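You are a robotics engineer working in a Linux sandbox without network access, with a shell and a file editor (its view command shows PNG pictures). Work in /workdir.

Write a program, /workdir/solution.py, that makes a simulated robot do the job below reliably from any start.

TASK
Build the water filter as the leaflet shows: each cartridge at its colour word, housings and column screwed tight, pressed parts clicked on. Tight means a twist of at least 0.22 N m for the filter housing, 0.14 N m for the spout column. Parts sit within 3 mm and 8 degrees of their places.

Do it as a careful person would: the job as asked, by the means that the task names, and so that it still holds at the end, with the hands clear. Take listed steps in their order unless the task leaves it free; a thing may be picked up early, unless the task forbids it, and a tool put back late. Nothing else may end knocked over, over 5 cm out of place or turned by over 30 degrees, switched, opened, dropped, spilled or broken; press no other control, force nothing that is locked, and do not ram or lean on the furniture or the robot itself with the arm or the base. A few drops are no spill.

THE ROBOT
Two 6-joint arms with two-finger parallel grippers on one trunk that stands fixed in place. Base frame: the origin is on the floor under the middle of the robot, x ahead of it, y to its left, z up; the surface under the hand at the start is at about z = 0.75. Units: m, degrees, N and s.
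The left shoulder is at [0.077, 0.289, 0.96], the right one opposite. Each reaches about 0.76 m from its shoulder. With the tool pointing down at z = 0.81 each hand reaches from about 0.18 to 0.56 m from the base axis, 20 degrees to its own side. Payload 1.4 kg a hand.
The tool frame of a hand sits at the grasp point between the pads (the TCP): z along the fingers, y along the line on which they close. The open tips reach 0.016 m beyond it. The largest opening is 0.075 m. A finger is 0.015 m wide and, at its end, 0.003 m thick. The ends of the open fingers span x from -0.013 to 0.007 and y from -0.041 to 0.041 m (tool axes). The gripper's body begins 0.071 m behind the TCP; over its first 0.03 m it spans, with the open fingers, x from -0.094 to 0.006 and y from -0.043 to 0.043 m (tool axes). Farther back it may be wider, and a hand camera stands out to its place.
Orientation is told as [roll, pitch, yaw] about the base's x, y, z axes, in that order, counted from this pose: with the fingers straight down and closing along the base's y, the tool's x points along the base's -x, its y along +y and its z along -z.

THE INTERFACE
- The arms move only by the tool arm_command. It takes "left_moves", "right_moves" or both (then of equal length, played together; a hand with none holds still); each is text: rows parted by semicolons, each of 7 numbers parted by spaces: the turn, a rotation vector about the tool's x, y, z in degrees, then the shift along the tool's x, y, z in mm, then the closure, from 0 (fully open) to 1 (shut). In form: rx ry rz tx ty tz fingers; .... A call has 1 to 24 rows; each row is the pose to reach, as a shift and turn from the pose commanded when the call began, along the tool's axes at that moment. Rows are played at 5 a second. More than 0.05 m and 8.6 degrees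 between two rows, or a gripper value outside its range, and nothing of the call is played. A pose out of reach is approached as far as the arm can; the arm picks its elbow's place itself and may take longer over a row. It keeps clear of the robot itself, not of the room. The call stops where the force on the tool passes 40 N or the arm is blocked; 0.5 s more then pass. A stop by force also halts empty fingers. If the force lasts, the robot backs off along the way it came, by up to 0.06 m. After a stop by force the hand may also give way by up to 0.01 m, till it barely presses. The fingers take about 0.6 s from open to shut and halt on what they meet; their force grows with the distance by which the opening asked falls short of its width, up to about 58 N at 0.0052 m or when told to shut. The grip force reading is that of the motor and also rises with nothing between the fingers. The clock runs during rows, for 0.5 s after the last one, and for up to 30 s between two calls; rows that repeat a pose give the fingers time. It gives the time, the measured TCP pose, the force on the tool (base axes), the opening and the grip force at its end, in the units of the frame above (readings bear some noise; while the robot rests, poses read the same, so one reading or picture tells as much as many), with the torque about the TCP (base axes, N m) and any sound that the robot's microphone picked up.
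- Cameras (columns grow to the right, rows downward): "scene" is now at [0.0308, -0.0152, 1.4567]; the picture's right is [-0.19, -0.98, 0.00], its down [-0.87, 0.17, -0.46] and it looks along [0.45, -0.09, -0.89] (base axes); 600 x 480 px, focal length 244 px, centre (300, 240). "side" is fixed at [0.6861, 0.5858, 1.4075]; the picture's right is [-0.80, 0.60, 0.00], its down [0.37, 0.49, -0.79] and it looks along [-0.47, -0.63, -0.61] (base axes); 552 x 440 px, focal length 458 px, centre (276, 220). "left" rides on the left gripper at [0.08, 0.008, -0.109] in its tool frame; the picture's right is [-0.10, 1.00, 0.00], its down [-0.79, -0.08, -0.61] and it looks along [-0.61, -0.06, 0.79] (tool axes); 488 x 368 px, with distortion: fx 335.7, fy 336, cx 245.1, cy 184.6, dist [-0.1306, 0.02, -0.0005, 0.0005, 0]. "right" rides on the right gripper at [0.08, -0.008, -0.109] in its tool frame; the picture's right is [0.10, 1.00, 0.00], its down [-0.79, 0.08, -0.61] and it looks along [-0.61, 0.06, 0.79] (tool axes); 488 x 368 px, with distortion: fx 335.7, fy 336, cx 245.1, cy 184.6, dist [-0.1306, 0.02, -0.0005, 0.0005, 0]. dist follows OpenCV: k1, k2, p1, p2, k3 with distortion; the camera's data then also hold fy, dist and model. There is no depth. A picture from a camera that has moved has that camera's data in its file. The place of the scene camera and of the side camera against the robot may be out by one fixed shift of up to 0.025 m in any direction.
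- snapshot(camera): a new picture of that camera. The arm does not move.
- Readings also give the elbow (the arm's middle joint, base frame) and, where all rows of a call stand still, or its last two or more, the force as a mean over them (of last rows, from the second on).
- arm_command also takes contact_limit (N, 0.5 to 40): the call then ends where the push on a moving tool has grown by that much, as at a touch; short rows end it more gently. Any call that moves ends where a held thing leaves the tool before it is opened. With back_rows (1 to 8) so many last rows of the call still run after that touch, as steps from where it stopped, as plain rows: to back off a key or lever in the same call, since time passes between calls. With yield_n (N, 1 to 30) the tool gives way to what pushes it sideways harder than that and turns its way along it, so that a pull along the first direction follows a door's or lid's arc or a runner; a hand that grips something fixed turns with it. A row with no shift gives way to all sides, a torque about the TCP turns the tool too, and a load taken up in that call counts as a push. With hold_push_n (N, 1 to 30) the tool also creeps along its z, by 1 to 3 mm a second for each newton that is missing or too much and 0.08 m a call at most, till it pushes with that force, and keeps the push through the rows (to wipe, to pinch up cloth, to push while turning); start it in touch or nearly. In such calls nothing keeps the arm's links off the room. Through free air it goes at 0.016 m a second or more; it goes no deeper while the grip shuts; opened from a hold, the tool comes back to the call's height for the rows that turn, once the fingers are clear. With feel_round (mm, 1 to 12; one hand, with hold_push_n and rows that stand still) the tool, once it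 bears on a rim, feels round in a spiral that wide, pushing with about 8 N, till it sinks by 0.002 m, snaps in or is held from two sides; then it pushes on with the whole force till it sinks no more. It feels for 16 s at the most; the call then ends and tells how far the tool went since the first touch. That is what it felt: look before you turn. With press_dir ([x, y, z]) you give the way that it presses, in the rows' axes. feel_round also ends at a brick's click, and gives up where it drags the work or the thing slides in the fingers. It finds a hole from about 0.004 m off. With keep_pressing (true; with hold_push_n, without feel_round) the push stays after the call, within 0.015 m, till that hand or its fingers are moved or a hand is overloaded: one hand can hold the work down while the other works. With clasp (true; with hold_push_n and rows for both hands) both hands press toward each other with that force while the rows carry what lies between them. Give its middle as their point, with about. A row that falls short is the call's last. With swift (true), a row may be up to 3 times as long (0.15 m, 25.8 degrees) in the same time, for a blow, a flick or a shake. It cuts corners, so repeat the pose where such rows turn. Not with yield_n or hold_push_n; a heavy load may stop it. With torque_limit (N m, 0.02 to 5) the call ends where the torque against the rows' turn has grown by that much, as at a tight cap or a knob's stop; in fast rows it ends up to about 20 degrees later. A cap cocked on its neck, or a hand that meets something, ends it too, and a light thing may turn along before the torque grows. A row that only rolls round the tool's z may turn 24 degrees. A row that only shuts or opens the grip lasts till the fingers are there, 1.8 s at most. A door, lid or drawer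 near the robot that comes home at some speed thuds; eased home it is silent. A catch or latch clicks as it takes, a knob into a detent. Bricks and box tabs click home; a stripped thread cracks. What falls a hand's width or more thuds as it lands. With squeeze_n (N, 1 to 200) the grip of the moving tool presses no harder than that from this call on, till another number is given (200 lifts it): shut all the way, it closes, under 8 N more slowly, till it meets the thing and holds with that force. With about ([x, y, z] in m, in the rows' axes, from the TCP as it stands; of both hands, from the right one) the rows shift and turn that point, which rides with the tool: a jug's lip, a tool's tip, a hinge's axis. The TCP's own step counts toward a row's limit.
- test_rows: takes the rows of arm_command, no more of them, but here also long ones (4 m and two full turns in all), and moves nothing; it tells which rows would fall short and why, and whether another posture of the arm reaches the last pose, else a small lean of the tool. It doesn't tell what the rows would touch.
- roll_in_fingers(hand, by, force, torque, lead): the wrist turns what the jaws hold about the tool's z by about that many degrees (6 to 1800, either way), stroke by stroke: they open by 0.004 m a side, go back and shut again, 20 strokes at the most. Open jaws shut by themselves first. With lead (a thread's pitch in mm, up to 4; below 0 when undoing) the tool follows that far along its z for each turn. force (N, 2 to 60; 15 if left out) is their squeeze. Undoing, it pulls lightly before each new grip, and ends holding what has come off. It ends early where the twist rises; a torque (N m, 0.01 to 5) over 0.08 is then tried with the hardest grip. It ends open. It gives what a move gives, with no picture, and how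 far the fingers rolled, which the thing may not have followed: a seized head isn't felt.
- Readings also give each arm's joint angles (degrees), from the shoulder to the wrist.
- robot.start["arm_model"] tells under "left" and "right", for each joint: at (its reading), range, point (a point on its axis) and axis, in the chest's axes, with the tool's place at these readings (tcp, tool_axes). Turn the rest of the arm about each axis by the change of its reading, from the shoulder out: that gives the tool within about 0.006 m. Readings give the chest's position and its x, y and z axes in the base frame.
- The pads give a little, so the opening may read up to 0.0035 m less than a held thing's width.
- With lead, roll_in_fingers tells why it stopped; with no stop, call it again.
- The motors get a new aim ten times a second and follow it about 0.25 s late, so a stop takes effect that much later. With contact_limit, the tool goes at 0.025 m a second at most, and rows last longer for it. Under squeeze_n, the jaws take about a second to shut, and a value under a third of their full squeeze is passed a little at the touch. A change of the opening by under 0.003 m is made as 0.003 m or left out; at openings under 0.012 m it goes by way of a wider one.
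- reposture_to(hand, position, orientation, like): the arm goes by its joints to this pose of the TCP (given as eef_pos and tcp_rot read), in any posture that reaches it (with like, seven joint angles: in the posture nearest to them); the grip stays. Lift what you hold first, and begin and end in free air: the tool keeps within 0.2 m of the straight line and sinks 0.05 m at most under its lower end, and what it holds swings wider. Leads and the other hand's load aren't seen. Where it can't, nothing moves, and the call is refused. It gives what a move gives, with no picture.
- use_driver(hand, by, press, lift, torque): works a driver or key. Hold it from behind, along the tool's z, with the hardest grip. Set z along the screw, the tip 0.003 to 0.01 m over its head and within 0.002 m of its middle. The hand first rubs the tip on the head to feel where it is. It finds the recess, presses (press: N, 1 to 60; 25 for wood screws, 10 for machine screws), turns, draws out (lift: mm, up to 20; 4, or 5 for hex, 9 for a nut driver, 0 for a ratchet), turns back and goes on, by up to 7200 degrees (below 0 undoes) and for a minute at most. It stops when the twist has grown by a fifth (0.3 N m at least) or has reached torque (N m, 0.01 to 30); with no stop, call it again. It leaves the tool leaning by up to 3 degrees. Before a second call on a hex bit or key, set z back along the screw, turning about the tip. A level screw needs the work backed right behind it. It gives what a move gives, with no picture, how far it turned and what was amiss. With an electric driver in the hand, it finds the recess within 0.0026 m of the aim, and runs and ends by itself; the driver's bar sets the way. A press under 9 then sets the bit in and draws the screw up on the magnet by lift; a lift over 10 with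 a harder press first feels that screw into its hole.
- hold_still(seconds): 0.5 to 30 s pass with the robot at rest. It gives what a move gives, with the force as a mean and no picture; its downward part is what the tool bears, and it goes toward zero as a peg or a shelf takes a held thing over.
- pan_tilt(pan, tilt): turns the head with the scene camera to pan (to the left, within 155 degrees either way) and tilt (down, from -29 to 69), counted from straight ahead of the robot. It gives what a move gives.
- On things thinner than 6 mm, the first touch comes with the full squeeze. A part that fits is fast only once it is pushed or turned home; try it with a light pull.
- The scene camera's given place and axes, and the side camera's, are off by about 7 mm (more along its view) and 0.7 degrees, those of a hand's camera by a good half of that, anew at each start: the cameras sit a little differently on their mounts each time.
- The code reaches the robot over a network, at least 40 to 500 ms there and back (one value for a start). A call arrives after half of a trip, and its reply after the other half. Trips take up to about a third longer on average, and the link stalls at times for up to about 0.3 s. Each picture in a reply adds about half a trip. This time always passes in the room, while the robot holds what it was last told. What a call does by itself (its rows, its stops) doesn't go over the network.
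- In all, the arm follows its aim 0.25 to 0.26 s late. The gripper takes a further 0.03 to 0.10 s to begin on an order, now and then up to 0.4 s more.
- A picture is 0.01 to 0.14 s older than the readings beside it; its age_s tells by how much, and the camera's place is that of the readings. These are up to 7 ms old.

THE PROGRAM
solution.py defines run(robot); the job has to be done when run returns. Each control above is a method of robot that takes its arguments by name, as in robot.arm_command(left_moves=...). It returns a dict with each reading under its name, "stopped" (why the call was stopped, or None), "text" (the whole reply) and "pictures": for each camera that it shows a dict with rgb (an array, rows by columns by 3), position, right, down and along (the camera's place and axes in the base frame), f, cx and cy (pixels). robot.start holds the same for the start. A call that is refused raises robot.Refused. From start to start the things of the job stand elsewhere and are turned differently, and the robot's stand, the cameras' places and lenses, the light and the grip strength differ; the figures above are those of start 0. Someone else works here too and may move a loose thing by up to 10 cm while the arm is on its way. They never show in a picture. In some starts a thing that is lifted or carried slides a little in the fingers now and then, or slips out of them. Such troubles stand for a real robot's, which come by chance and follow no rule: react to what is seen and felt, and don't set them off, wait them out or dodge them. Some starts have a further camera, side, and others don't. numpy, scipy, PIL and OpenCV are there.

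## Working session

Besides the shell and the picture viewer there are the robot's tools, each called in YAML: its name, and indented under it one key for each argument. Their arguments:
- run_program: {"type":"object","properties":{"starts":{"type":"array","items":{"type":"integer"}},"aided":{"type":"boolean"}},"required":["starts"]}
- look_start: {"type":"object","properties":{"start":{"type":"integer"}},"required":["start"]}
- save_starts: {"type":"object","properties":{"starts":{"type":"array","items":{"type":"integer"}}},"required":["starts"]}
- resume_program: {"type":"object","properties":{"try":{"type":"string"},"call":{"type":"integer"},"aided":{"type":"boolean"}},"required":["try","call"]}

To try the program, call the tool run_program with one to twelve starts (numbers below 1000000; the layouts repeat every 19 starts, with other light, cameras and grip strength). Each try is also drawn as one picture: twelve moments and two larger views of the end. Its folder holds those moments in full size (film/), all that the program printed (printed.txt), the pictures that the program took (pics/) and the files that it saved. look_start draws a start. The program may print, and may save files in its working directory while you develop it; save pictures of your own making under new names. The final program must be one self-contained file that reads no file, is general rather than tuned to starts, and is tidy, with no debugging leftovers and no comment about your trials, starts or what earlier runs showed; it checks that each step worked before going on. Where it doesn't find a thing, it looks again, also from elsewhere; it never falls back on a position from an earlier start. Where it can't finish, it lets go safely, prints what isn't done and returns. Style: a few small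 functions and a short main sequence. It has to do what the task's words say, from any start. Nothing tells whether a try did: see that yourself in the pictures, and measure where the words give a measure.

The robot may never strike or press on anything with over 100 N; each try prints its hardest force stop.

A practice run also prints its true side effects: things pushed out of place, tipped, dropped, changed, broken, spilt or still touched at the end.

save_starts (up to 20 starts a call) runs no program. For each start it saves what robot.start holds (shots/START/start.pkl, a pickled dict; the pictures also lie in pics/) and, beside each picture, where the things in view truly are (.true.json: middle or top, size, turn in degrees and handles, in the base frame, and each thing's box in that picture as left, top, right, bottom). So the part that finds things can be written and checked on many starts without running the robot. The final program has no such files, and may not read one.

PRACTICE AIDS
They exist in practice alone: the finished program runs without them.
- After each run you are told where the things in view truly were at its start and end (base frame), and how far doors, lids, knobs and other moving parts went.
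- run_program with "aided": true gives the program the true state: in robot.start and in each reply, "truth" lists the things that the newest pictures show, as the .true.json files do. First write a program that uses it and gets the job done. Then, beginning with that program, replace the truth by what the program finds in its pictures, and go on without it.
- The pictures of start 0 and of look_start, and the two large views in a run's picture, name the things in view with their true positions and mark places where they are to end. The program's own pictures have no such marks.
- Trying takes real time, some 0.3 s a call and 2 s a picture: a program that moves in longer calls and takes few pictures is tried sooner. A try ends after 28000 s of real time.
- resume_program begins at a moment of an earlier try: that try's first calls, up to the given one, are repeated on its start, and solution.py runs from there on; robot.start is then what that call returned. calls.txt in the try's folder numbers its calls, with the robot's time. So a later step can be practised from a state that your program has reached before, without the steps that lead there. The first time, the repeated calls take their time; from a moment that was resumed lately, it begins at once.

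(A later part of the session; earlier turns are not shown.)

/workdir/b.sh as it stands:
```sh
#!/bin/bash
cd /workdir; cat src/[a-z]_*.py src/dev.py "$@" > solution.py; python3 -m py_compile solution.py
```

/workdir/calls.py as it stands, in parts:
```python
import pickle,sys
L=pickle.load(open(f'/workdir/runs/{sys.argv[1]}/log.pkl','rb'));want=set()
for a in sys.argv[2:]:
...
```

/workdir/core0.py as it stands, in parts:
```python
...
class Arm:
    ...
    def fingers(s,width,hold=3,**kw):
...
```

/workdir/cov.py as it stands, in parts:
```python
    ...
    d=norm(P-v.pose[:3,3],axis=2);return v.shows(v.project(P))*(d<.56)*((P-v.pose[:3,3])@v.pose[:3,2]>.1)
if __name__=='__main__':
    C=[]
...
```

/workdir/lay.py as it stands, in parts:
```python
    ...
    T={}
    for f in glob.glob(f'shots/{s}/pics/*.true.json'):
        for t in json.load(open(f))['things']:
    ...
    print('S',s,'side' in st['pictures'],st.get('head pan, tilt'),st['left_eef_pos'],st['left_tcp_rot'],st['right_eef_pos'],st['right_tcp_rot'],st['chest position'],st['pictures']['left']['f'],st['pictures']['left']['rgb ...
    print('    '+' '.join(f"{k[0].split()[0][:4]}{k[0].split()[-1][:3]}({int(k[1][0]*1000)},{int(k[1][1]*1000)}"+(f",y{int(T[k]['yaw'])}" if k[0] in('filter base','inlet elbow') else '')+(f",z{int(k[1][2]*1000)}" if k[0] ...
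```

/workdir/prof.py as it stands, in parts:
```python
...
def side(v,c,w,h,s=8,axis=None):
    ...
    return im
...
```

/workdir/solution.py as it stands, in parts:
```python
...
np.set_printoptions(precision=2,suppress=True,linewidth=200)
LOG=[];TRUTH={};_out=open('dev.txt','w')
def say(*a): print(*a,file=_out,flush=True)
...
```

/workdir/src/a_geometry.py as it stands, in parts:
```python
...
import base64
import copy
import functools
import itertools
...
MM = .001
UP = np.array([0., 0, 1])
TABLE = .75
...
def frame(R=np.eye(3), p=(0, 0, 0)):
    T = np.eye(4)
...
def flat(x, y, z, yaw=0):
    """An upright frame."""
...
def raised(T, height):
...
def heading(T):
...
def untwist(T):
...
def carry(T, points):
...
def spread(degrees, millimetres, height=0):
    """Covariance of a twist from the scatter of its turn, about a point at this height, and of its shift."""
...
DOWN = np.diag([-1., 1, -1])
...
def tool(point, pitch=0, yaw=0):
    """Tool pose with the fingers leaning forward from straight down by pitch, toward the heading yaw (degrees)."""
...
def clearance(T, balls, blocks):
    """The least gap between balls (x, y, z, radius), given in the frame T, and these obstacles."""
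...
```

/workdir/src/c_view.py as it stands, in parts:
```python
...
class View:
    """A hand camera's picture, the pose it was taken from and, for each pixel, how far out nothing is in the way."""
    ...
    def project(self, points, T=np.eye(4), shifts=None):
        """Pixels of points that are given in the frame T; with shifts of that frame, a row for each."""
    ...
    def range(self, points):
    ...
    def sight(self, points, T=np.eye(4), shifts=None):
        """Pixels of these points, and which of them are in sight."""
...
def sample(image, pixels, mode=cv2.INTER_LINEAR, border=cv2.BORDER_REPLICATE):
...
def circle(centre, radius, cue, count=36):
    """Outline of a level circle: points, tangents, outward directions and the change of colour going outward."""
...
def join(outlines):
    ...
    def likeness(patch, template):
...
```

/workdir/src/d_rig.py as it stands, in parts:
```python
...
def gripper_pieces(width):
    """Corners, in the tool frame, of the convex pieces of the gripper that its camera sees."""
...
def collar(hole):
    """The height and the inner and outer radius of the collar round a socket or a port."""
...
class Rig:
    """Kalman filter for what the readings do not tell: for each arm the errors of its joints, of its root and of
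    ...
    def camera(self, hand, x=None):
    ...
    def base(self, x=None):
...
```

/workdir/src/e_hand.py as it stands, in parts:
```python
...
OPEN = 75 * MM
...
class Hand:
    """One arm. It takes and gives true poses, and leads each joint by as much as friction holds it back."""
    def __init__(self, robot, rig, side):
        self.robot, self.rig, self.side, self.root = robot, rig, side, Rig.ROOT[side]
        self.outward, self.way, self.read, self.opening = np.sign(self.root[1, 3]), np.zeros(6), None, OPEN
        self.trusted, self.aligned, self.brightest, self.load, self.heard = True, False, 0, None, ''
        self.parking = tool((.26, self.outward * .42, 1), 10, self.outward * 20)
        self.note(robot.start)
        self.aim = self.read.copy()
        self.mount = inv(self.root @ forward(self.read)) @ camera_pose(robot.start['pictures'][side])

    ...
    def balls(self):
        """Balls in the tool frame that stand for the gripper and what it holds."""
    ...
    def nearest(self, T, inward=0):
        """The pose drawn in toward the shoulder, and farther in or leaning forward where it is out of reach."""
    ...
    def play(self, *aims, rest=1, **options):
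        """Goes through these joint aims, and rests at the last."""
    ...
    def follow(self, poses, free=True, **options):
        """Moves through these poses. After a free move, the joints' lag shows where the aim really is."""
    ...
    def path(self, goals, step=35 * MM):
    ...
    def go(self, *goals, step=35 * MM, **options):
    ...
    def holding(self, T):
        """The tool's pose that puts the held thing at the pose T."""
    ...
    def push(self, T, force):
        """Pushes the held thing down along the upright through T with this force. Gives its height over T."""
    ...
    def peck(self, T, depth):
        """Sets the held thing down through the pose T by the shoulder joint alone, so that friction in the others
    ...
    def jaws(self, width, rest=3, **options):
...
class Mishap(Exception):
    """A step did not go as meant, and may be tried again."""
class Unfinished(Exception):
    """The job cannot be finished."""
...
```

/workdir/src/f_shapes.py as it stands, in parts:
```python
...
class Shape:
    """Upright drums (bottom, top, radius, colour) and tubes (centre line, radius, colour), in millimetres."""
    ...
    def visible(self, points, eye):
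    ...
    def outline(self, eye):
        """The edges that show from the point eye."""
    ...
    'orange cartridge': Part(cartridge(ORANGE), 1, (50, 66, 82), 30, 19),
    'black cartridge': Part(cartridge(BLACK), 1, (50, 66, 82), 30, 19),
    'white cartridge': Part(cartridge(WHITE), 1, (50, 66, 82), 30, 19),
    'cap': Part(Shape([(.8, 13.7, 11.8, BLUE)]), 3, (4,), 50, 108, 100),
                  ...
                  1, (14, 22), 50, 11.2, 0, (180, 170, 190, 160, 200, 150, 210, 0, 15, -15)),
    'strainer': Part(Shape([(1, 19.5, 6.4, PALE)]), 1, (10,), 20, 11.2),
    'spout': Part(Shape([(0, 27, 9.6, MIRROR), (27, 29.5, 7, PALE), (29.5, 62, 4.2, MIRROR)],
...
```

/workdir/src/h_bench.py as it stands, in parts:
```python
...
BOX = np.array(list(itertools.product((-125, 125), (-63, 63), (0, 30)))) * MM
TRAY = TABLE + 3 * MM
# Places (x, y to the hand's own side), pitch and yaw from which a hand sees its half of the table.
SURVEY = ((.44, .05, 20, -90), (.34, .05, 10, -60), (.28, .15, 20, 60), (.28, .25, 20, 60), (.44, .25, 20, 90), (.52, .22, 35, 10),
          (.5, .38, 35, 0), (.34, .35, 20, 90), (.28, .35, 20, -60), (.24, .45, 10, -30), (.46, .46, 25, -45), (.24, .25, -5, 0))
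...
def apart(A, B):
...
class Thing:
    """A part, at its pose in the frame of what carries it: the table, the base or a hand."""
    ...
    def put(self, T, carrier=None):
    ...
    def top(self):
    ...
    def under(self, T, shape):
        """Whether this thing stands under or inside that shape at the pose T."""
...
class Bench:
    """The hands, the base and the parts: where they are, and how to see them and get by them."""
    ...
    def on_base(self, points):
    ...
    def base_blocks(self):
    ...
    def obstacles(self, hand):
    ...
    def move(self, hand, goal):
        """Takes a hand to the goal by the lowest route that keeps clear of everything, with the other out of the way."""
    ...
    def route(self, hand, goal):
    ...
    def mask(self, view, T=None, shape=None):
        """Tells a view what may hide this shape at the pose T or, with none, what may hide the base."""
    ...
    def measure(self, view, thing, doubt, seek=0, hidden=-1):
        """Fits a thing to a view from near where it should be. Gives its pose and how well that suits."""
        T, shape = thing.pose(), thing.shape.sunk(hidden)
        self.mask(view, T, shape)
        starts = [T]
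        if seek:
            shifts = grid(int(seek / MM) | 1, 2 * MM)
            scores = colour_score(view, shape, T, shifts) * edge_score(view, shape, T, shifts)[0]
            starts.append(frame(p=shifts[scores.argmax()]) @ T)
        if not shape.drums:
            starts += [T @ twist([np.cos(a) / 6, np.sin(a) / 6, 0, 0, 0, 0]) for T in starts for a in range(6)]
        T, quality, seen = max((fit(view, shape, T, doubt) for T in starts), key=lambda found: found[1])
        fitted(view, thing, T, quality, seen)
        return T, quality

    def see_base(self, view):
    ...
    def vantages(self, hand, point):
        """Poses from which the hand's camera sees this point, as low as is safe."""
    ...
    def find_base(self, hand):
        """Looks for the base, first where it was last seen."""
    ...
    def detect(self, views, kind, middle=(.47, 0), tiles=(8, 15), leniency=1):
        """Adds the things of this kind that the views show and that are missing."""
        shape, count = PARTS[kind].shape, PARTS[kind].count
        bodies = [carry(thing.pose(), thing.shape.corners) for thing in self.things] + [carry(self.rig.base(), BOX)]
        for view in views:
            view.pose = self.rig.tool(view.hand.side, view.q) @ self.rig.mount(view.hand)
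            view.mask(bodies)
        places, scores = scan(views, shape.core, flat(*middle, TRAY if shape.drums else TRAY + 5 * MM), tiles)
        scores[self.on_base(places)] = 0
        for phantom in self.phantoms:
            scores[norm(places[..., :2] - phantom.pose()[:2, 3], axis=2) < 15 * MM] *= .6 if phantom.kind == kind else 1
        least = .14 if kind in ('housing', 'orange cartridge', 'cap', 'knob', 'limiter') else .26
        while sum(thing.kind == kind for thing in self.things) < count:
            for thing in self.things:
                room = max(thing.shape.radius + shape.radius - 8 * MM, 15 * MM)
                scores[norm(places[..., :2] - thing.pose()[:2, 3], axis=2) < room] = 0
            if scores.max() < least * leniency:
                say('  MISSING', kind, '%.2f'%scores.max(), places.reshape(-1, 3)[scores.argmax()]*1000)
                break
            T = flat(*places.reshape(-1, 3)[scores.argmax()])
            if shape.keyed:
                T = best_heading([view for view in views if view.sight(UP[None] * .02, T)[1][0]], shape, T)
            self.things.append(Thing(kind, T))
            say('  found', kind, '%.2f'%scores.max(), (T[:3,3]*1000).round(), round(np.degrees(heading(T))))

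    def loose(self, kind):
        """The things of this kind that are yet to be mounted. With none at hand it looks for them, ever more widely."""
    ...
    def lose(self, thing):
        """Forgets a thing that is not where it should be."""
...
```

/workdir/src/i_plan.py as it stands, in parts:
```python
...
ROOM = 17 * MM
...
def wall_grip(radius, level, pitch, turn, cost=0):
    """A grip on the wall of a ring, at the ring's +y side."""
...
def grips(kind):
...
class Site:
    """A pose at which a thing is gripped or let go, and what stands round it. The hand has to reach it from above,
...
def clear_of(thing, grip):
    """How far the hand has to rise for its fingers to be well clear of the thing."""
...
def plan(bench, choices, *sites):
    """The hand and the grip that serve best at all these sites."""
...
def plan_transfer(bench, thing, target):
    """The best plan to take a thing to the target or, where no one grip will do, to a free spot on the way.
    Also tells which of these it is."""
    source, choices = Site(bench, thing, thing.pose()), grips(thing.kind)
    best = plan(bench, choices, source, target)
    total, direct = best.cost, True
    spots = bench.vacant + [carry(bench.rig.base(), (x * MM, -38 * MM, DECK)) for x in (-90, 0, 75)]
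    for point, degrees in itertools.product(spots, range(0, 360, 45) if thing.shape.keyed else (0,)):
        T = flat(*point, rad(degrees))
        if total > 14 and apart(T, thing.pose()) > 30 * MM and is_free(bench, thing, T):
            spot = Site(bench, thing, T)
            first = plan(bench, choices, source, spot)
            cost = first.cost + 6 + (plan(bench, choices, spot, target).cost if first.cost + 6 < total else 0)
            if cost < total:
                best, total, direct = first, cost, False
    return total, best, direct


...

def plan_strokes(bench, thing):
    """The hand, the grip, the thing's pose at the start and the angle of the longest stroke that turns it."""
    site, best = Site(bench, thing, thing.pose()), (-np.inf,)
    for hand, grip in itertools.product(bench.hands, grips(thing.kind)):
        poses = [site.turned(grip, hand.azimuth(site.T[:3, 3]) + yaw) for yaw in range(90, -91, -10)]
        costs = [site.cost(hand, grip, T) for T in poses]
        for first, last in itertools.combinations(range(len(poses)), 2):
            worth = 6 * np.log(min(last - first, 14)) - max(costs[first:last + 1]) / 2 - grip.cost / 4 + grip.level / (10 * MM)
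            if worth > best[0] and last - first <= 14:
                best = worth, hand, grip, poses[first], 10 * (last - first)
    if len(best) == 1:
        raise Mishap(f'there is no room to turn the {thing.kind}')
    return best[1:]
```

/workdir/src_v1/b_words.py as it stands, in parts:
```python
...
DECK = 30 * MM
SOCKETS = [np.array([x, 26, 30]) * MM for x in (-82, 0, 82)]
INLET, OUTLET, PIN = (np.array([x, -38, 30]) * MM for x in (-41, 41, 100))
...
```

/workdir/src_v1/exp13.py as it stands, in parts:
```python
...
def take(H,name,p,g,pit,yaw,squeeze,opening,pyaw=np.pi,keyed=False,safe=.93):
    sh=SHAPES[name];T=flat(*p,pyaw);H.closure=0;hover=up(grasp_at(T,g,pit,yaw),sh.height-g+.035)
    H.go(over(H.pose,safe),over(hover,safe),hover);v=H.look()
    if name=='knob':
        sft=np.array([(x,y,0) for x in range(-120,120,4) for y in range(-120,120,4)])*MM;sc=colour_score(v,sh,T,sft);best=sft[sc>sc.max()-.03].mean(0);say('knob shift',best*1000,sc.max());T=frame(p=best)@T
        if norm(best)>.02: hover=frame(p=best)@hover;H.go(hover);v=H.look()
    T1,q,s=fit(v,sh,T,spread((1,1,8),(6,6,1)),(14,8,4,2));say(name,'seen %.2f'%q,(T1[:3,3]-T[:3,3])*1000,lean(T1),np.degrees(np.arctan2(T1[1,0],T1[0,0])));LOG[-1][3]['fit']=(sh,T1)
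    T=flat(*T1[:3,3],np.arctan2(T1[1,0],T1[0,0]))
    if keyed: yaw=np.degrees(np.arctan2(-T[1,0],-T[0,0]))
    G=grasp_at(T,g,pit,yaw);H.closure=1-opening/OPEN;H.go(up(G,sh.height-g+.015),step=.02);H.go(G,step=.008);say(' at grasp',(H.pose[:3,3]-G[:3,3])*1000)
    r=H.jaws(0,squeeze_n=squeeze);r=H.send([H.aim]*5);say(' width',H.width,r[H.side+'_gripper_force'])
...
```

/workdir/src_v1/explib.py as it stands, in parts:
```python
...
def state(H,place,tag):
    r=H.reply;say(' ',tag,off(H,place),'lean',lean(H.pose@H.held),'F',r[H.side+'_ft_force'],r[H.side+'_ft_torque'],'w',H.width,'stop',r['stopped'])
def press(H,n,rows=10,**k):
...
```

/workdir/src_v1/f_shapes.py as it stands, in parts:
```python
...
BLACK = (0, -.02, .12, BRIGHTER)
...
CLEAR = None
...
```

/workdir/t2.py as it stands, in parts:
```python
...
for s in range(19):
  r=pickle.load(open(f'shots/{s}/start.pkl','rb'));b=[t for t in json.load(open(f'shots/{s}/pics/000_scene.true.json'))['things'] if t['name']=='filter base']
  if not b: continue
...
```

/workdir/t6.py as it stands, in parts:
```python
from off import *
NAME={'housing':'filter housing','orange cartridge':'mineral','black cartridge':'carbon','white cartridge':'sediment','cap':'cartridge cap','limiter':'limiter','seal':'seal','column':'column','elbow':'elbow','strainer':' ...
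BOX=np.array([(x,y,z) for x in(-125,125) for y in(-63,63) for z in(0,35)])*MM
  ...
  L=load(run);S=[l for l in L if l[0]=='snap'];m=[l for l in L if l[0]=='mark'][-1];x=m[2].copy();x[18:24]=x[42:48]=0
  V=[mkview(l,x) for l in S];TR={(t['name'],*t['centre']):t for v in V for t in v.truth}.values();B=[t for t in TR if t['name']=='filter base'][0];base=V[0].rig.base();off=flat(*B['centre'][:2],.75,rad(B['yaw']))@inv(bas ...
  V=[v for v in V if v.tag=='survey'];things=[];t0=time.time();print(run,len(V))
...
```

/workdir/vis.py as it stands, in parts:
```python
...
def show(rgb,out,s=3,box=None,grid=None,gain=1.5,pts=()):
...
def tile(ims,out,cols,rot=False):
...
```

```bash
cd /workdir && cat > src/j_skills.py <<'EOF'


# ---------------------------------------------------------------- picking and putting

def locate(bench, hand, thing, seek=0):
    """Looks at a loose thing and notes where it is. True if it was seen."""
    old, ring = thing.pose(), thing.kind == 'seal'
    floor = TABLE + DECK if bench.on_base(old[:3, 3]) else TRAY
    thing.put(old if ring else raised(old, floor - old[2, 3]))
    doubt = spread((7, 7, 1), (5, 5, 2.5)) if ring else spread((.3, .3, 8), (5, 5, 1.8))
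    T, quality = bench.measure(hand.look(), thing, doubt, seek)
    thing.put(old if quality < SEEN else T if ring else flat(*T[:3, 3], heading(T)))
    return quality >= SEEN


def differ(A, B, millimetres, degrees):
    x = untwist(inv(A) @ B)
    return norm(x[3:]) > millimetres * MM or norm(x[:3]) > rad(degrees)


def holds(hand, grip):
    return -3 * MM < hand.width - grip.width < 2.2 * MM


def pick_up(bench, hand, thing, grip):
    """Grips a thing from the pose above it, and lifts it."""
    hand.go(raised(thing.pose() @ grip.frame, 10 * MM), step=15 * MM)
    hand.go(thing.pose() @ grip.frame, step=5 * MM, free=False)
    if thing.kind != 'seal' and locate(bench, hand, thing) and differ(hand.pose(), thing.pose() @ grip.frame, 3.5, 5):
        hand.go(thing.pose() @ grip.frame, step=5 * MM, free=False)
    say('   at grasp', deg(inv(thing.pose() @ grip.frame) @ hand.pose()))
    hand.jaws(0, 8, squeeze_n=thing.part.squeeze)
    say('   width %.1f of %.1f' % (hand.width*1000, grip.width*1000))
    if not holds(hand, grip):
        thing.missed.append(hand.pose()[:3, 3])
        withdraw(hand, thing, grip)
        raise Mishap(f'the fingers missed the {thing.kind}')
    if thing.kind not in ('seal', 'spout') and not bench.on_base(thing.pose()[:3, 3]):
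        bench.vacant.append(thing.pose()[:3, 3])
    hand.load, hand.grip = thing, grip
    thing.put(thing.pose(), hand.pose)
    thing.local[1, 3] -= carry(thing.local, (0, WALL * MM * (thing.kind == 'seal'), grip.level))[1]
    hand.go(raised(hand.pose(), min(clear_of(thing, grip), 35 * MM)), step=10 * MM)


def withdraw(hand, thing, grip):
    """Eases off, opens and rises clear of the thing."""
    hand.play(hand.q)
    hand.jaws(grip.width + ROOM, 4)
    hand.go(hand.nearest(raised(hand.pose(), clear_of(thing, grip))), step=12 * MM)


def let_go(hand, T, carrier):
    thing, hand.load = hand.load, None
    thing.put(T, carrier)
    withdraw(hand, thing, hand.grip)


def inspect(bench, hand):
    """Looks how the held thing lies in the fingers. Gives the view."""
    thing, view = hand.load, hand.look()
    for degrees, millimetres, seek in (4, 3, 0), (12, 6, 14 * MM):
        T, quality = bench.measure(view, thing, spread(degrees, millimetres, hand.grip.level), seek)
        if quality >= SEEN and holds(hand, hand.grip):
            thing.put(T)
            hand.grip = hand.grip._replace(frame=inv(thing.local))
            return view
    raise Mishap(f'the {thing.kind} does not lie well in the fingers')


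def put_down(bench, hand, T):
    """Stands the held thing at the pose T."""
    bench.move(hand, hand.holding(raised(T, 20 * MM)))
    with contextlib.suppress(Mishap):
        inspect(bench, hand)
    hand.go(hand.holding(raised(T, 10 * MM)), hand.holding(raised(T, -5 * MM)), step=4 * MM, free=False)
    say('   put down', deg(inv(T) @ hand.load.pose()))
    let_go(hand, flat(*hand.load.pose()[:2, 3], T[2, 3], heading(T)), world)


def fetch(bench, kind, seat):
    """Gets a part of this kind into a hand that can take it to the seat, if need be by way of a spot between."""
    for _ in range(10):
        things = bench.loose(kind)
        target = seat_site(bench, things[0], seat)
        thing = min(things, key=lambda thing: min(plan(bench, grips(kind), Site(bench, thing, thing.pose()), target).cost, 20)
                    + 30 * apart(thing.pose(), target.T))
        total, (_, hand, grip, poses), direct = plan_transfer(bench, thing, target)
        if total == np.inf:
            bench.lose(thing)
            raise Mishap(f'no hand can get at the {kind}')
        say('  plan', kind, (thing.pose()[:3,3]*1000).round(), '%.1f'%total, hand.side, 'direct' if direct else 'RELAY', about(poses[0] @ grip.frame), about(poses[1] @ grip.frame), 'level %d'%round(grip.level*1000))
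        thing.put(poses[0])
        hand.opening = min(grip.width + ROOM, OPEN)
        bench.move(hand, raised(poses[0] @ grip.frame, clear_of(thing, grip)))
        if not locate(bench, hand, thing, 14 * MM):
            say('  NOT THERE')
            bench.lose(thing)
        elif not differ(poses[0], thing.pose(), 9, 6):
            pick_up(bench, hand, thing, grip)
            if direct:
                return hand
            put_down(bench, hand, poses[1])
    raise Mishap(f'the {kind} could not be fetched')


def recover(bench, keep):
    """After a mishap: gets the hands clear, and puts down what they still hold unless it is to be kept."""
    for hand in bench.hands:
        thing = hand.load
        hand.play(hand.q)
        if thing and not holds(hand, hand.grip):
            bench.lose(thing)
        if not hand.load:
            hand.jaws(max(hand.width + ROOM * (hand.opening < hand.width), hand.opening), 4)
        for _ in range(8):
            if clearance(hand.pose(), hand.balls(), bench.obstacles(hand)) < 5 * MM:
                hand.go(hand.nearest(raised(hand.pose(), 25 * MM)), step=12 * MM)
        if hand.load and not keep:
            plans = [Site(bench, thing, T).best(hand, hand.grip) for T in free_spots(bench, thing)]
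            put_down(bench, hand, min(plans, key=lambda plan: plan[0])[1])


# ---------------------------------------------------------------- mounting

# Where to feel for a hole, in millimetres along and across the hand's heading.
SEARCH = (0, 0), (1.7, 0), (-1.7, 0), (0, 1.7), (0, -1.7), (3.4, 0), (-3.4, 0)
PRESSED = 'cap', 'elbow', 'knob', 'spout'
# The thread's lead, and the twist at which tightening stops.
THREADS = {'housing': (3 * MM, .33), 'column': (2 * MM, .21)}
COLLAR = Shape([(0, 14, 23, CLEAR)])
PINCHES = [wall_grip(22.3, .5, pitch, turn + off, (off / 15) ** 2)
           for pitch in PITCHES for turn in (0, 180) for off in (0, 15, -15, 30, -30, 45, -45)]


def seat_site(bench, thing, seat):
    T = bench.rig.base() @ seat
    tops = [other.top() - T[2, 3] for other in bench.things if other is not thing and other.under(T, thing.shape)]
    rise = max(tops + [(max(thing.part.entry, 19 * (thing.kind == 'seal')) - thing.part.seat) * MM]) + 12 * MM
    return Site(bench, thing, T, rise, range(4 if thing.kind in THREADS else 1))


def approach(bench, hand, seat):
    """Brings the held thing over its seat. Gives the pose that it is to have, as the camera sees it from there."""
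    thing, sure = hand.load, False
    for _ in range(4):
        site = seat_site(bench, thing, seat)
        cost, T = site.best(hand, hand.grip)
        if cost == np.inf:
            break
        goal, local = hand.holding(raised(T, site.rise)), inv(bench.rig.base()) @ T
        bench.move(hand, goal)
        view = inspect(bench, hand)
        sure |= bench.see_base(view)
        T = bench.rig.base() @ local
        for support in bench.things:
            if support.mounted and support.shape.height > 50 * MM and apart(support.pose(), T) < 15 * MM:
                seen, quality = bench.measure(view, support, spread(.4, (2, 2, 1)), 6 * MM)
                if quality >= SEEN:
                    T, sure = frame(p=(seen - support.pose())[:3] @ [0, 0, support.shape.height, 1]) @ T, True
        if not sure:
            bench.find_base(hand)
            sure = True
        elif not differ(goal, hand.holding(raised(T, site.rise)), 7, 5):
            return T
    raise Mishap(f'the {thing.kind} could not be brought to its place')


def feel_in(hand, T):
    """Gives, one after the other, poses near T over which the held thing has gone in."""
    part, axes = hand.load.part, turn(2, heading(hand.pose() @ frame(DOWN)))
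    for offset in SEARCH:
        seat = frame(p=axes @ (*offset, 0) * MM) @ T
        depth, needed = {'housing': (4, -3), 'column': (7, 3.5)}.get(hand.load.kind, (8, 4.3))
        if hand.peck(raised(seat, (part.entry - part.seat) * MM), depth * MM) > needed * MM:
            yield seat
        hand.go(hand.holding(raised(seat, (part.entry - part.seat + 7) * MM)), step=5 * MM, free=False)
    raise Mishap(f'the {hand.load.kind} did not go in')


def press_on(hand, T):
    """Pushes the held thing ever harder till it clicks."""
    hand.heard = ''
    seat = next(feel_in(hand, T))
    for force in 3, 8, 13, 18, 22, 26, 30:
        if 'snap' not in hand.heard:
            height = hand.push(seat, force)
            say('    push', force, '%.1f'%(height*1000), hand.heard, hand.robot.last[hand.side+'_ft_force'])
    hand.push(seat, 0)
    say('    eased', deg(inv(seat) @ hand.load.pose()))
    if 'snap' not in hand.heard and hand.load.kind != 'cap':
        raise Mishap(f'the {hand.load.kind} did not click')


def drop_in(hand, T):
    """Lowers the held thing into its hole."""
    seat = next(feel_in(hand, T))
    hand.go(hand.holding(seat), step=4 * MM, free=False)
    say('    lowered', deg(inv(seat) @ hand.load.pose()))
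    height = hand.push(seat, 2)
    say('    pushed', deg(inv(seat) @ hand.load.pose()))
    for force in TESTPUSH: say('    test', force, '%.1f'%(hand.push(seat, force)*1000), hand.heard)
    if height > 6 * MM:
        raise Mishap(f'the {hand.load.kind} did not go down')


def swing(hand, T, G, first, last, step=7, **options):
    """Turns the tool, whose pose in the frame T is G, clockwise round T's upright from one angle to another.
    Gives the angle reached, and whether a twist stopped it."""
    angles = np.linspace(first, last, int(abs(last - first) / step) + 2)[1:]
    reply = hand.follow([T @ flat(0, 0, 0, -rad(angle)) @ G for angle in angles], free=last < first, **options)
    return -np.degrees(heading(inv(T) @ hand.pose() @ inv(G))), bool(reply['stopped'])


def start_thread(hand, T):
    """Turns the held thing onto its thread till a pull shows that it has caught."""
    for seat in feel_in(hand, T):
        height = hand.push(seat, 2)
        swing(hand, raised(seat, height - 2 * MM), hand.grip.frame, 0, 45)
        turned = seat @ flat(0, 0, 0, rad(-45))
        lift = hand.push(turned, -3) - height
        say('    thread height %.1f lift %.1f'%(height*1000, lift*1000))
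        if lift < 5 * MM:
            hand.push(turned, 0)
            return
        swing(hand, raised(seat, height + lift), hand.grip.frame, 45, 0)


def screw_home(bench, thing, seat):
    """Turns a thing down its thread stroke by stroke, and tightens it slowly."""
    (lead, torque), base = THREADS[thing.kind], bench.rig.base
    hand, grip, start, span = plan_strokes(bench, thing)
    say('  strokes', hand.side, about(start @ grip.frame), span, 'level %d'%round(grip.level*1000))
    hand.opening = min(grip.width + ROOM, OPEN)
    bench.move(hand, raised(start @ grip.frame, clear_of(thing, grip)))
    view = hand.look()
    bench.see_base(view)
    axis, quality = bench.measure(view, thing, spread(.3, (1, 1, 3)))
    if quality < SEEN:
        raise Mishap(f'the {thing.kind} was not seen on its thread')
    low = flat(*axis[:2, 3], (base() @ seat)[2, 3], heading(start))
    height, angle, turned, snug = np.clip(axis[2, 3] - low[2, 3], 0, 3 * lead), 0, 0, False
    hand.go(raised(low, height) @ grip.frame, step=10 * MM)
    while turned < 4.5 * 360:
        T = raised(low, max(height - lead * turned / 360, 0))
        first = min(angle, max(span / 2 - 15, 0)) if snug else 0
        swing(hand, T, grip.frame, angle, first)
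        hand.jaws(0, 7, squeeze_n=45 if snug else 20)
        if not holds(hand, grip):
            raise Mishap(f'the fingers missed the {thing.kind}')
        if snug:
            angle, stopped = swing(hand, T, grip.frame, first, min(first + 32, span), 1.5, torque_limit=torque)
        else:
            angle, stopped = swing(hand, T, grip.frame, first, span, torque_limit=.15)
        turned += angle - first
        say('    stroke', snug, '%.0f..%.0f'%(first, angle), 'turned %.0f'%turned, stopped, hand.robot.last[hand.side+'_ft_torque'], deg(inv(T) @ hand.pose() @ inv(grip.frame))[3:], hand.heard)
        if snug and stopped:
            withdraw(hand, thing, grip)
            return check_seated(bench, hand, thing, seat)
        snug = stopped
        hand.play(hand.q)
        hand.jaws(grip.width + ROOM)
    raise Mishap(f'the {thing.kind} did not come tight')


def low_side(view, seat):
    """How surely a seal is round the collar at the seat, and the heading of its low side if it hangs askew there."""
    hanging = frame(turn(0, rad(-16.5)), (0, MM, 7.5 * MM))
    ring, eye, found = circle(UP * 2.3 * MM, WALL * MM, 0, 48)[0], carry(inv(seat), view.pose[:3, 3]), []
    for angle in None, *rad(range(0, 360, 15)):
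        points = ring if angle is None else carry(flat(0, 0, 0, angle) @ hanging, ring)
        pixels, seen = view.sight(points, seat)
        seen &= COLLAR.visible(points, eye)
        found.append((sample(likeness(view, BLACK), pixels)[seen].sum() / (seen.sum() + 1), angle))
    say('    seal flat %.2f'%found[0][0], 'hang %.2f %.0f'%(max(found[1:])[0], np.degrees(max(found[1:])[1])))
    return max(found, key=lambda one: one[0])


def lay_seal(bench, hand, T, seat):
    """Drops the seal round its collar. Where it hangs on that, pinching its low side to the collar makes it fall."""
    thing = hand.load
    tips = carry(hand.holding(T), np.array([(6.5, 0, 16), (-6, 0, 16)]) * MM)[:, 2].min()
    hand.go(hand.holding(raised(T, T[2, 3] + 15 * MM - tips)), step=4 * MM)
    say('    release', deg(inv(T) @ hand.load.pose()))
    let_go(hand, bench.rig.base() @ seat, bench.rig.base)
    for _ in range(5):
        view = hand.look()
        bench.see_base(view)
        sure, angle = low_side(view, thing.pose())
        if sure < .5:
            break
        if angle is None:
            thing.mounted = True
            return
        _, hand, grip, poses = plan(bench, PINCHES, Site(bench, thing, thing.pose() @ flat(0, 0, 0, angle), 35 * MM, keyed=True))
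        hand.opening = grip.width + ROOM
        say('    pinch', hand.side, about(poses[0] @ grip.frame))
        bench.move(hand, raised(poses[0] @ grip.frame, 35 * MM))
        hand.go(poses[0] @ grip.frame, step=4 * MM, free=False)
        say('    at', deg(inv(poses[0] @ grip.frame) @ hand.pose()))
        hand.jaws(0, 8, squeeze_n=4)
        say('    width %.1f'%(hand.width*1000))
        hand.jaws(grip.width + ROOM)
        hand.go(raised(hand.pose(), 40 * MM), step=10 * MM)
    bench.lose(thing)
    raise Mishap('the seal did not lie down round its collar')


def check_seated(bench, hand, thing, seat):
    """Looks, if need be from several sides, whether a thing sits on its seat."""
    thing.put(bench.rig.base() @ seat, bench.rig.base)
    hidden = -1 if thing.kind in (*PRESSED, *THREADS) else thing.part.entry * MM
    for T in [None, *bench.vantages(hand, thing.pose()[:3, 3] + UP * thing.shape.height / 2)][:4]:
        if T is not None:
            bench.move(hand, T)
        view = hand.look()
        bench.see_base(view)
        T, quality = bench.measure(view, thing, spread((1, 1, 5), (1, 1, 3)), hidden=hidden)
        if quality >= SEEN and not differ(T, thing.pose(), 3, 7):
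            thing.mounted = True
            return
    bench.lose(thing)
    raise Mishap(f'the {thing.kind} was not seen on its seat')


def mount(bench, kind, seat):
    """Puts a part of this kind on its seat, or goes on with one that is on the way there."""
    started = [thing for thing in bench.things if thing.kind == kind and thing.carrier == bench.rig.base and not thing.mounted]
    if started and kind in THREADS:
        return screw_home(bench, started[0], seat)
    hand = next((hand for hand in bench.hands if hand.load), None) or fetch(bench, kind, seat)
    thing, T = hand.load, approach(bench, hand, seat)
    if kind == 'seal':
        return lay_seal(bench, hand, T, seat)
    if kind in THREADS:
        start_thread(hand, T)
        let_go(hand, raised(bench.rig.base() @ seat, 3 * THREADS[kind][0]), bench.rig.base)
        return screw_home(bench, thing, seat)
    (press_on if kind in PRESSED else drop_in)(hand, T)
    let_go(hand, bench.rig.base() @ seat, bench.rig.base)
    check_seated(bench, hand, thing, seat)
EOF
cat > src/k_job.py <<'EOF'


# ---------------------------------------------------------------- the job

def leaflet(rig):
    """The parts and their places on the base, in the leaflet's order."""
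    colours = 'white cartridge', 'black cartridge', 'orange cartridge'
    words = max(itertools.permutations(range(3)), key=lambda words: rig.words[words, range(3)].sum())
    sockets = sorted(range(3), key=lambda k: carry(rig.base(), SOCKETS[k])[1])
    return ([('seal', SOCKETS[k]) for k in sockets] + [(colours[words[k]], SOCKETS[k]) for k in sockets]
            + [(kind, SOCKETS[k]) for kind in ('cap', 'housing') for k in sockets]
            + [('strainer', INLET), ('limiter', OUTLET), ('elbow', INLET), ('column', OUTLET), ('knob', PIN), ('spout', OUTLET)])


def persist(bench, action, *arguments):
    """Does a step, and tries again after a mishap."""
    for attempt in range(6):
        try:
            if attempt:
                recover(bench, keep=attempt % 2)
            return action(bench, *arguments)
        except Mishap as mishap:
            say('  MISHAP', mishap)
            trouble = mishap
    raise Unfinished(trouble)


def run(robot):
    bench, steps = Bench(robot), None
    try:
        persist(bench, Bench.take_stock)
        steps = leaflet(bench.rig)
        while steps:
            kind, place = steps[0]
            mark(bench, steps)
            persist(bench, mount, kind, flat(*place + UP * PARTS[kind].seat * MM, -np.pi / 2))
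            steps.pop(0)
    except (Unfinished, robot.Refused) as trouble:
        print(f'Stopped: {trouble}. Not mounted:', ', '.join(kind for kind, _ in steps) if steps else 'all parts')
        with contextlib.suppress(Mishap):
            recover(bench, keep=False)
    for hand in bench.hands:
        with contextlib.suppress(Mishap):
            hand.go(*bench.route(hand, hand.parking))
EOF
cat > src/dev.py <<'EOF'


import pickle,time,traceback
np.set_printoptions(precision=1,suppress=True,linewidth=200)
LOG=[];_out=open('dev.txt','w');TESTPUSH=();STOP=None;BLOB=None;SPY=[]
def say(*a): print(*a,file=_out,flush=True)
def deg(T): x=untwist(T);return np.r_[np.degrees(x[:3]),x[3:]*1000].round(1)
def about(T):
    yaw=np.arctan2(T[1,1],T[0,1])-np.pi/2;z=turn(2,-yaw)@T[:3,2]
    return 'p%d y%d'%(round(np.degrees(np.arctan2(z[0],-z[2]))),round((np.degrees(yaw)+180)%360-180))
def extra(r):
    return {k:str(v)[:90] for k,v in r.items() if not(k.startswith(('left_','right_','chest','head','stopped')) or k in('text','time_s','truth','pictures') or 'allow a turn' in k or 'so far' in k)}
class Spy:
    def __init__(s,robot): s.r=robot;s.start=robot.start;s.Refused=robot.Refused;s.n=0;s.last=robot.start;s.truth=robot.start.get('truth',[]);SPY.append(s)
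    def __getattr__(s,name):
        def call(**k):
            s.n+=1;r=getattr(s.r,name)(**k);s.truth=r.get('truth',s.truth)
            if name=='snapshot': s.pic=r['pictures'][k['camera']]
            else:
                s.last=r;o={a:b for a,b in k.items() if not a.endswith('_moves')}
                LOG.append(('call',s.n,name,k,{a:b for a,b in r.items() if a not in('pictures','truth','text')}))
                if (r.get('stopped') and 'torque grew' not in r['stopped']) or extra(r): say('   #%d %.0fs'%(s.n,r['time_s']),o or '',(r.get('stopped') or '')[:90],extra(r) or '')
            return r
        return call
_look=Hand.look
def look(h):
    v=_look(h);v.n=h.robot.n;v.rec=dict(pic=h.robot.pic,q=h.q.copy(),mount=h.mount,x=h.rig.x.copy(),P=h.rig.P.copy(),width=h.width,truth=h.robot.truth,fits=[],things=[(t.kind,t.pose(),t.mounted) for t in BENCH[0].things])
    LOG.append(('snap',h.robot.n,h.side,v.rec));return v
Hand.look=look
def fitted(view,thing,T,quality,seen):
    view.rec['fits'].append((thing.kind,thing.pose(),T,quality,view.pose.copy()))
    say('    #%d fit'%view.n,thing.kind[:9],'held' if view.hand.load is thing else '','q %.2f seen %.2f'%(quality,seen),deg(inv(thing.pose())@T)[:3],((T-thing.pose())[:3,3]*1000).round(1),'z %.1f'%(T[2,3]*1000))
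BENCH=[];_init=Bench.__init__
def init(b,robot): _init(b,robot);BENCH.append(b)
Bench.__init__=init
HK=('way','read','q','opening','trusted','aligned','aim','mount','width')
def mark(b,steps):
    n=SPY[0].n;car=lambda t:'base' if t.carrier==b.rig.base else 'world'
    th=lambda L:[(t.kind,car(t),t.local,t.mounted) for t in L]
    LOG.append(('mark',n,dict(x=b.rig.x.copy(),P=b.rig.P.copy(),words=b.rig.words.copy(),hands=[{k:copy.deepcopy(getattr(h,k)) for k in HK} for h in b.hands],things=th(b.things),vacant=list(b.vacant),left=len(steps))))
    say('MARK',n,'t=%.0f'%SPY[0].last['time_s'],'step',19-len(steps),steps[0][0],'cpu %.0f'%time.process_time())
    if STOP and 19-len(steps)>=STOP: raise Unfinished('dev stop')
def restore(b,d):
    b.rig.x,b.rig.P,b.rig.words=d['x'].copy(),d['P'].copy(),d['words'];b.vacant=list(d['vacant']);b.things=[]
    for h,s in zip(b.hands,d['hands']): vars(h).update(s)
    for kind,car,local,mounted in d['things']:
        t=Thing(kind,local);t.carrier=b.rig.base if car=='base' else world;t.mounted=mounted;b.things.append(t)
_run=run
def run(robot):
    global leaflet
    spy=Spy(robot)
    if BLOB:
        spy.n,d,start=pickle.loads(zlib.decompress(base64.b85decode(BLOB)));spy.start=spy.last=start;_leaflet=leaflet
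        Bench.take_stock=lambda b:restore(b,d);leaflet=lambda rig:_leaflet(rig)[-d['left']:]
    else: LOG.append(('start',{k:v for k,v in robot.start.items() if k.startswith(('left_','right_','time'))}|{'pictures':{s:{k:v for k,v in robot.start['pictures'][s].items() if k!='rgb'} for s in('left','right')}}))
    try: _run(spy)
    except Exception: say(traceback.format_exc());print('EXC')
    say('END',spy.n,'t=%.0f'%spy.last['time_s'],'cpu %.0f'%time.process_time())
    if BLOB: LOG.append(('start',start))
    pickle.dump(LOG,open('log.pkl','wb'))
EOF
cat > blob.py <<'EOF'
import pickle,sys,zlib,base64
L=pickle.load(open(f'/workdir/runs/{sys.argv[1]}/log.pkl','rb'));m=[l for l in L if l[0]=='mark' and l[1]==int(sys.argv[2])][0];s=[l[1] for l in L if l[0]=='start'][0]
open('/workdir/src/blob.py','w').write('BLOB=%r\n'%base64.b85encode(zlib.compress(pickle.dumps((*m[1:],s)))))
EOF
python3 - <<'EOF'
def sub(f,a,b):
    s=open(f).read();assert s.count(a)==1,(f,a,s.count(a));open(f,'w').write(s.replace(a,b))
sub('/workdir/src/a_geometry.py','import copy\n','import contextlib\nimport copy\n')
f='/workdir/src/h_bench.py'
sub(f,"TRAY = TABLE + 3 * MM\n","TRAY = TABLE + 3 * MM\nSEEN = .2\n")
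sub(f,"        return T, quality\n","        return T, quality * min(seen / .25, 1)\n")
sub('/workdir/src/e_hand.py',"self.trusted, self.aligned, self.brightest, self.load, self.heard = True, False, 0, None, ''","self.trusted, self.aligned, self.brightest, self.heard, self.load, self.grip = True, False, 0, '', None, None")
f='/workdir/src/i_plan.py'
s=open(f).read();i=s.index("    spots = bench.vacant");j=s.index("def plan_strokes")
s=s[:i]+'''    for T in free_spots(bench, thing):
        if total > 14 and apart(T, thing.pose()) > 30 * MM and thing.kind != 'spout':
            spot = Site(bench, thing, T)
            first = plan(bench, choices, source, spot)
            cost = first.cost + 6 + (plan(bench, choices, spot, target).cost if first.cost + 6 < total else 0)
            if cost < total:
                best, total, direct = first, cost, False
    return total, best, direct


def free_spots(bench, thing):
    """Poses at which a thing can be stood: where others stood before, and on the base's deck."""
    points = bench.vacant + [carry(bench.rig.base(), (x * MM, -38 * MM, DECK)) for x in (-90, 0, 75)]
    blocks = [one for other in bench.things if other is not thing for one in other.shape.blocks(other.pose())]
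    foot, blocks = np.array([[0, 0, 0, thing.shape.radius]]), blocks + bench.base_blocks()[3:]
    return [flat(*point, rad(degrees)) for point in points if clearance(frame(p=point), foot, blocks) > 3 * MM
            for degrees in range(0, 360, 45 if thing.shape.keyed else 360)]


'''+s[j:]
open(f,'w').write(s)
EOF
cat > off.py <<'EOF'
import glob,pickle,time,sys,os,json
for f in sorted(glob.glob('/workdir/src/[a-z]_*.py')): exec(compile(open(f).read(),f,'exec'))
exec(open('/workdir/src/dev.py').read().replace("open('dev.txt','w')","sys.stdout"))
from vis import show,tile
np.set_printoptions(precision=2,suppress=True,linewidth=200)
class H_: load=None
def rundir(run): return sorted(glob.glob(f'/workdir/runs/{run}*'))[-1] if not os.path.isdir(f'/workdir/runs/{run}') else f'/workdir/runs/{run}'
def load(run): return pickle.load(open(rundir(run)+'/log.pkl','rb'))
def mkview(l,x=None):
    d=l[3];rig=Rig();rig.x=(d.get('x2',d['x']) if x is None else x).copy();rig.P=d['P'].copy();h=H_();h.side=l[2];h.q=d['q'];h.mount=d['mount'];h.width=d['width']
    v=View(d['pic'],rig.camera(h));v.rig=rig;v.hand=h;v.tool=rig.tool(h.side,h.q);v.raw=d['pic']['rgb'];v.truth=d['truth'];v.n=l[1];v.side=l[2];v.fits=d.get('fits',[]);v.things=d.get('things',[]);v.rec={'fits':[]}
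    v.gripper=v.project(gripper_pieces(h.width),v.tool);v.mask();v.q=h.q;v.tag=d.get('tag')
    return v
def views(run,ns=None): return [mkview(l) for l in load(run) if l[0]=='snap' and (ns is None or l[1] in ns)]
def benchof(v):
    b=Bench.__new__(Bench);b.rig=v.rig;b.things=[];b.vacant=[];b.phantoms=[]
    for k,T,m in v.things: t=Thing(k,T);t.mounted=m;b.things.append(t)
    return b
def label(im,t):
    im=np.ascontiguousarray(im);cv2.putText(im,str(t),(4,18),0,.6,(255,255,0),2);return im
def overlay(v):
    out=[]
    for kind,T0,T,q,pose in v.fits:
        p=v.pose;v.pose=pose;out.append((v.project(PARTS[kind].shape.outline(carry(inv(T),pose[:3,3]))[0],T),(255,0,255) if q>.2 else (255,255,0)));v.pose=p
    return out
def mosaic(V,cols=4,s=1,out='v/a.png',pts=overlay,box=None):
    tile([label(show(v.raw,None,s,box=box,gain=200/np.percentile(v.raw,97),pts=pts(v))[::-1,::-1],f'#{v.n}') for v in V],out,cols)
if __name__=='__main__':
    ns=set()
    for a in sys.argv[2].split(','): a=a.split('-');ns|=set(range(int(a[0]),int(a[-1])+1))
    V=views(sys.argv[1],ns);mosaic(V,int(sys.argv[3]) if len(sys.argv)>3 else min(4,len(V)),float(sys.argv[4]) if len(sys.argv)>4 else 1);print([v.n for v in V])
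EOF
cat > p3.py <<'EOF'
from off import *
NAME={'filter housing':'housing','mineral cartridge':'orange cartridge','carbon cartridge':'black cartridge','sediment cartridge':'white cartridge','cartridge cap':'cap','flow limiter':'limiter','housing seal':'seal','inlet elbow':'elbow'}
class Fake:
    def __init__(s,st): s.start=st
def layout(s):
    T={}
    for f in glob.glob(f'shots/{s}/pics/*.true.json'):
        for t in json.load(open(f))['things']: T[(t['name'],tuple(t['centre']))]=t
    b=Bench(Fake(pickle.load(open(f'shots/{s}/start.pkl','rb'))));b.rig.words=np.eye(3)
    for t in T.values():
        if t['name']=='filter base': b.rig.x[48:]=*t['centre'][:2],rad(t['yaw'])
        elif t['name'] in NAME: b.things.append(Thing(NAME[t['name']],flat(*t['centre'][:2],.759 if 'seal' in t['name'] else .754,np.pi)))
    el=[t for t in b.things if t.kind=='elbow'][0];el.local[0,3]+=.007;p=el.local[:3,3]
    for k,d in(('strainer',(-.015,.065)),('knob',(-.011,-.069)),('column',(.1225,-.017)),('spout',(.098,-.141))): b.things.append(Thing(k,flat(p[0]+d[0],p[1]+d[1],.754,np.pi)))
    return b
if __name__=='__main__':
  for s in map(int,sys.argv[1:]):
    b=layout(s);t0=time.time();out=[]
    for kind,place in leaflet(b.rig):
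        seat=flat(*place+UP*PARTS[kind].seat*MM,-np.pi/2);txt=kind[:3]
        for _ in range(3):
            things=[t for t in b.things if t.kind==kind and not t.mounted];target=seat_site(b,things[0],seat)
            thing=min(things,key=lambda thing:min(plan(b,grips(kind),Site(b,thing,thing.pose()),target).cost,20)+30*apart(thing.pose(),target.T))
            total,(_,hand,grip,poses),direct=plan_transfer(b,thing,target)
            if total==np.inf: txt+=' !!!INF';break
            txt+=' %s%s l%d %s c%.0f'%('' if direct else 'RELAY ',hand.side[0],round(grip.level*1000),about(poses[1]@grip.frame).replace(' ',''),total)
            if kind not in('seal','spout') and not b.on_base(thing.pose()[:3,3]): b.vacant.append(thing.pose()[:3,3])
            thing.put(poses[1])
            if direct: break
        thing.put(b.rig.base()@seat);thing.mounted=True
        if kind in THREADS:
            try: h,g,T,span=plan_strokes(b,thing);txt+=' [%s l%d %s %d]'%(h.side[0],round(g.level*1000),about(T@g.frame).replace(' ',''),span)
            except Mishap: txt+=' [!!!]'
        if kind=='seal':
            c=[plan(b,PINCHES,Site(b,thing,thing.pose()@flat(0,0,0,a),.035,keyed=True)) for a in rad([0,45,90,135])];w=max(c,key=lambda p:p.cost);txt+=' (%.0f %s)'%(w.cost,w.grip and about(w.poses[0]@w.grip.frame)[:3])
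        out.append(txt)
    print('S%d %.0fs'%(s,time.time()-t0),'; '.join(out))
EOF
(python3 p3.py 4 0 > /tmp/a.txt 2>&1 & python3 p3.py 1 > /tmp/b.txt 2>&1; wait; cat /tmp/a.txt /tmp/b.txt)
```

```text
S4 4s sea r l-1 p20y23 c0 (1 p10); sea r l-1 p20y32 c0 (1 p20); sea r l-1 p20y39 c0 (1 p27); ora l l50 p34y-45 c2; bla l l50 p27y-39 c0; whi l l50 p20y-32 c0; cap r l4 p20y23 c0; cap l l4 p27y-39 c0; cap l l4 p20y-32 c0; hou r l69 p48y38 c3 [r l118 p20y93 140]; hou l l69 p34y-24 c1 [r l118 p41y102 140]; hou l l69 p34y-17 c1 [l l118 p34y38 140]; str l l10 p41y-25 c1; lim r l10 p41y17 c1; elb r l22 p41y30 c5; col r l34 p34y32 c2 [r l42 p41y62 110]; kno r l5 p34y9 c1; spo r l46 p20y0 c0
S0 6s sea r l-1 p20y22 c0 (1 p10); sea r l-1 p20y34 c0 (0 p20); sea r l-1 p20y43 c0 (0 p20); ora l l50 p34y-56 c1; bla l l50 p20y-51 c0; whi l l50 p20y-44 c0; cap r l4 p10y22 c0; cap r l4 p27y34 c1; cap l l4 p0y-134 c2; hou r l69 p27y37 c0 [r l118 p10y92 140]; hou l l69 p27y-36 c0 [r l118 p10y104 140]; hou l l69 p20y-44 c0 [l l118 p20y26 140]; str r l10 p-20y135 c5; lim r l10 p41y34 c2; elb RELAY r l14 p10y65 c13 l l14 p-10y-165 c6; col r l34 p34y34 c2 [r l42 p34y64 120]; kno r l5 p41y39 c3; spo r l46 p20y0 c0
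S1 4s sea r l-1 p34y9 c1 (3 p34); sea r l-1 p20y17 c0 (3 p34); sea r l-1 p27y25 c0 (5 p34); ora r l50 p62y9 c5; bla r l50 p27y17 c0; whi r l50 p41y10 c1; cap r l4 p20y9 c0; cap r l4 p27y17 c0; cap r l4 p41y25 c1; hou r l69 p48y39 c3 [r l118 p34y69 120]; hou r l118 p62y32 c9 [r l118 p48y77 120]; hou l l69 p55y-5 c4 [r l118 p48y65 90]; str r l10 p41y24 c1; lim r l10 p41y15 c1; elb r l14 p41y0 c2; col r l34 p34y30 c1 [r l42 p41y65 120]; kno r l5 p34y23 c1; spo r l46 p20y0 c0
```

```bash
cd /workdir && (python3 p3.py 2 3 5 6 7 8 9 10 > /tmp/a.txt 2>&1 & python3 p3.py 11 12 13 14 15 16 17 18 > /tmp/b.txt 2>&1; wait; cat /tmp/a.txt /tmp/b.txt) | python3 -c "
import sys,re
for l in sys.stdin:
    p=l.strip().split('; ');h=p[0].split()[:2]
    print(*h,'; '.join(x for x in p if '!!!' in x or 'RELAY' in x or any(int(c)>=6 for c in re.findall(r' c(\d+)',x)) or any(int(c)<80 for c in re.findall(r' (\d+)\]',x)) or re.search(r'\((inf|\d\d) ',x)))
"; ./b.sh
```

```text
S2 5s hou l l118 p62y-28 c9 [r l118 p41y89 140]
S3 5s hou l l69 p41y-28 c6 [r l118 p27y97 140]
S5 6s cap RELAY l l4 p0y61 c8 l l4 p20y-37 c1; elb RELAY r l14 p0y0 c10 l l22 p10y-87 c3
S6 4s hou r l69 p48y15 c6 [r l118 p20y85 140]; elb r l22 p41y30 c6
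S7 5s ora r l82 p62y8 c8; hou RELAY l l69 p27y-28 c12 r l118 p41y32 c6 [r l118 p48y77 120]
S8 4s hou l l118 p62y-9 c9 [r l118 p34y83 120]
S9 5s hou r l69 p62y41 c7 [r l118 p34y86 120]
S10 5s hou r l118 p41y51 c6 [r l118 p20y91 140]; elb r l22 p41y30 c6
S11 11s cap RELAY l l4 p-20y11 c10 l l4 p10y-47 c0; elb RELAY r l14 p-10y125 c15 r l22 p-10y165 c6; kno RELAY r l5 p10y66 c9 r l5 p48y47 c2
S12 4s 
S13 4s hou l l118 p62y-7 c11 [r l118 p55y82 120]
S14 5s 
S15 6s elb RELAY r l22 p20y30 c12 l l14 p41y-10 c2
S16 5s hou l l118 p55y-15 c8 [r l118 p27y92 140]
S17 4s 
S18 4s hou r l118 p48y34 c7 [r l118 p41y89 140]
```

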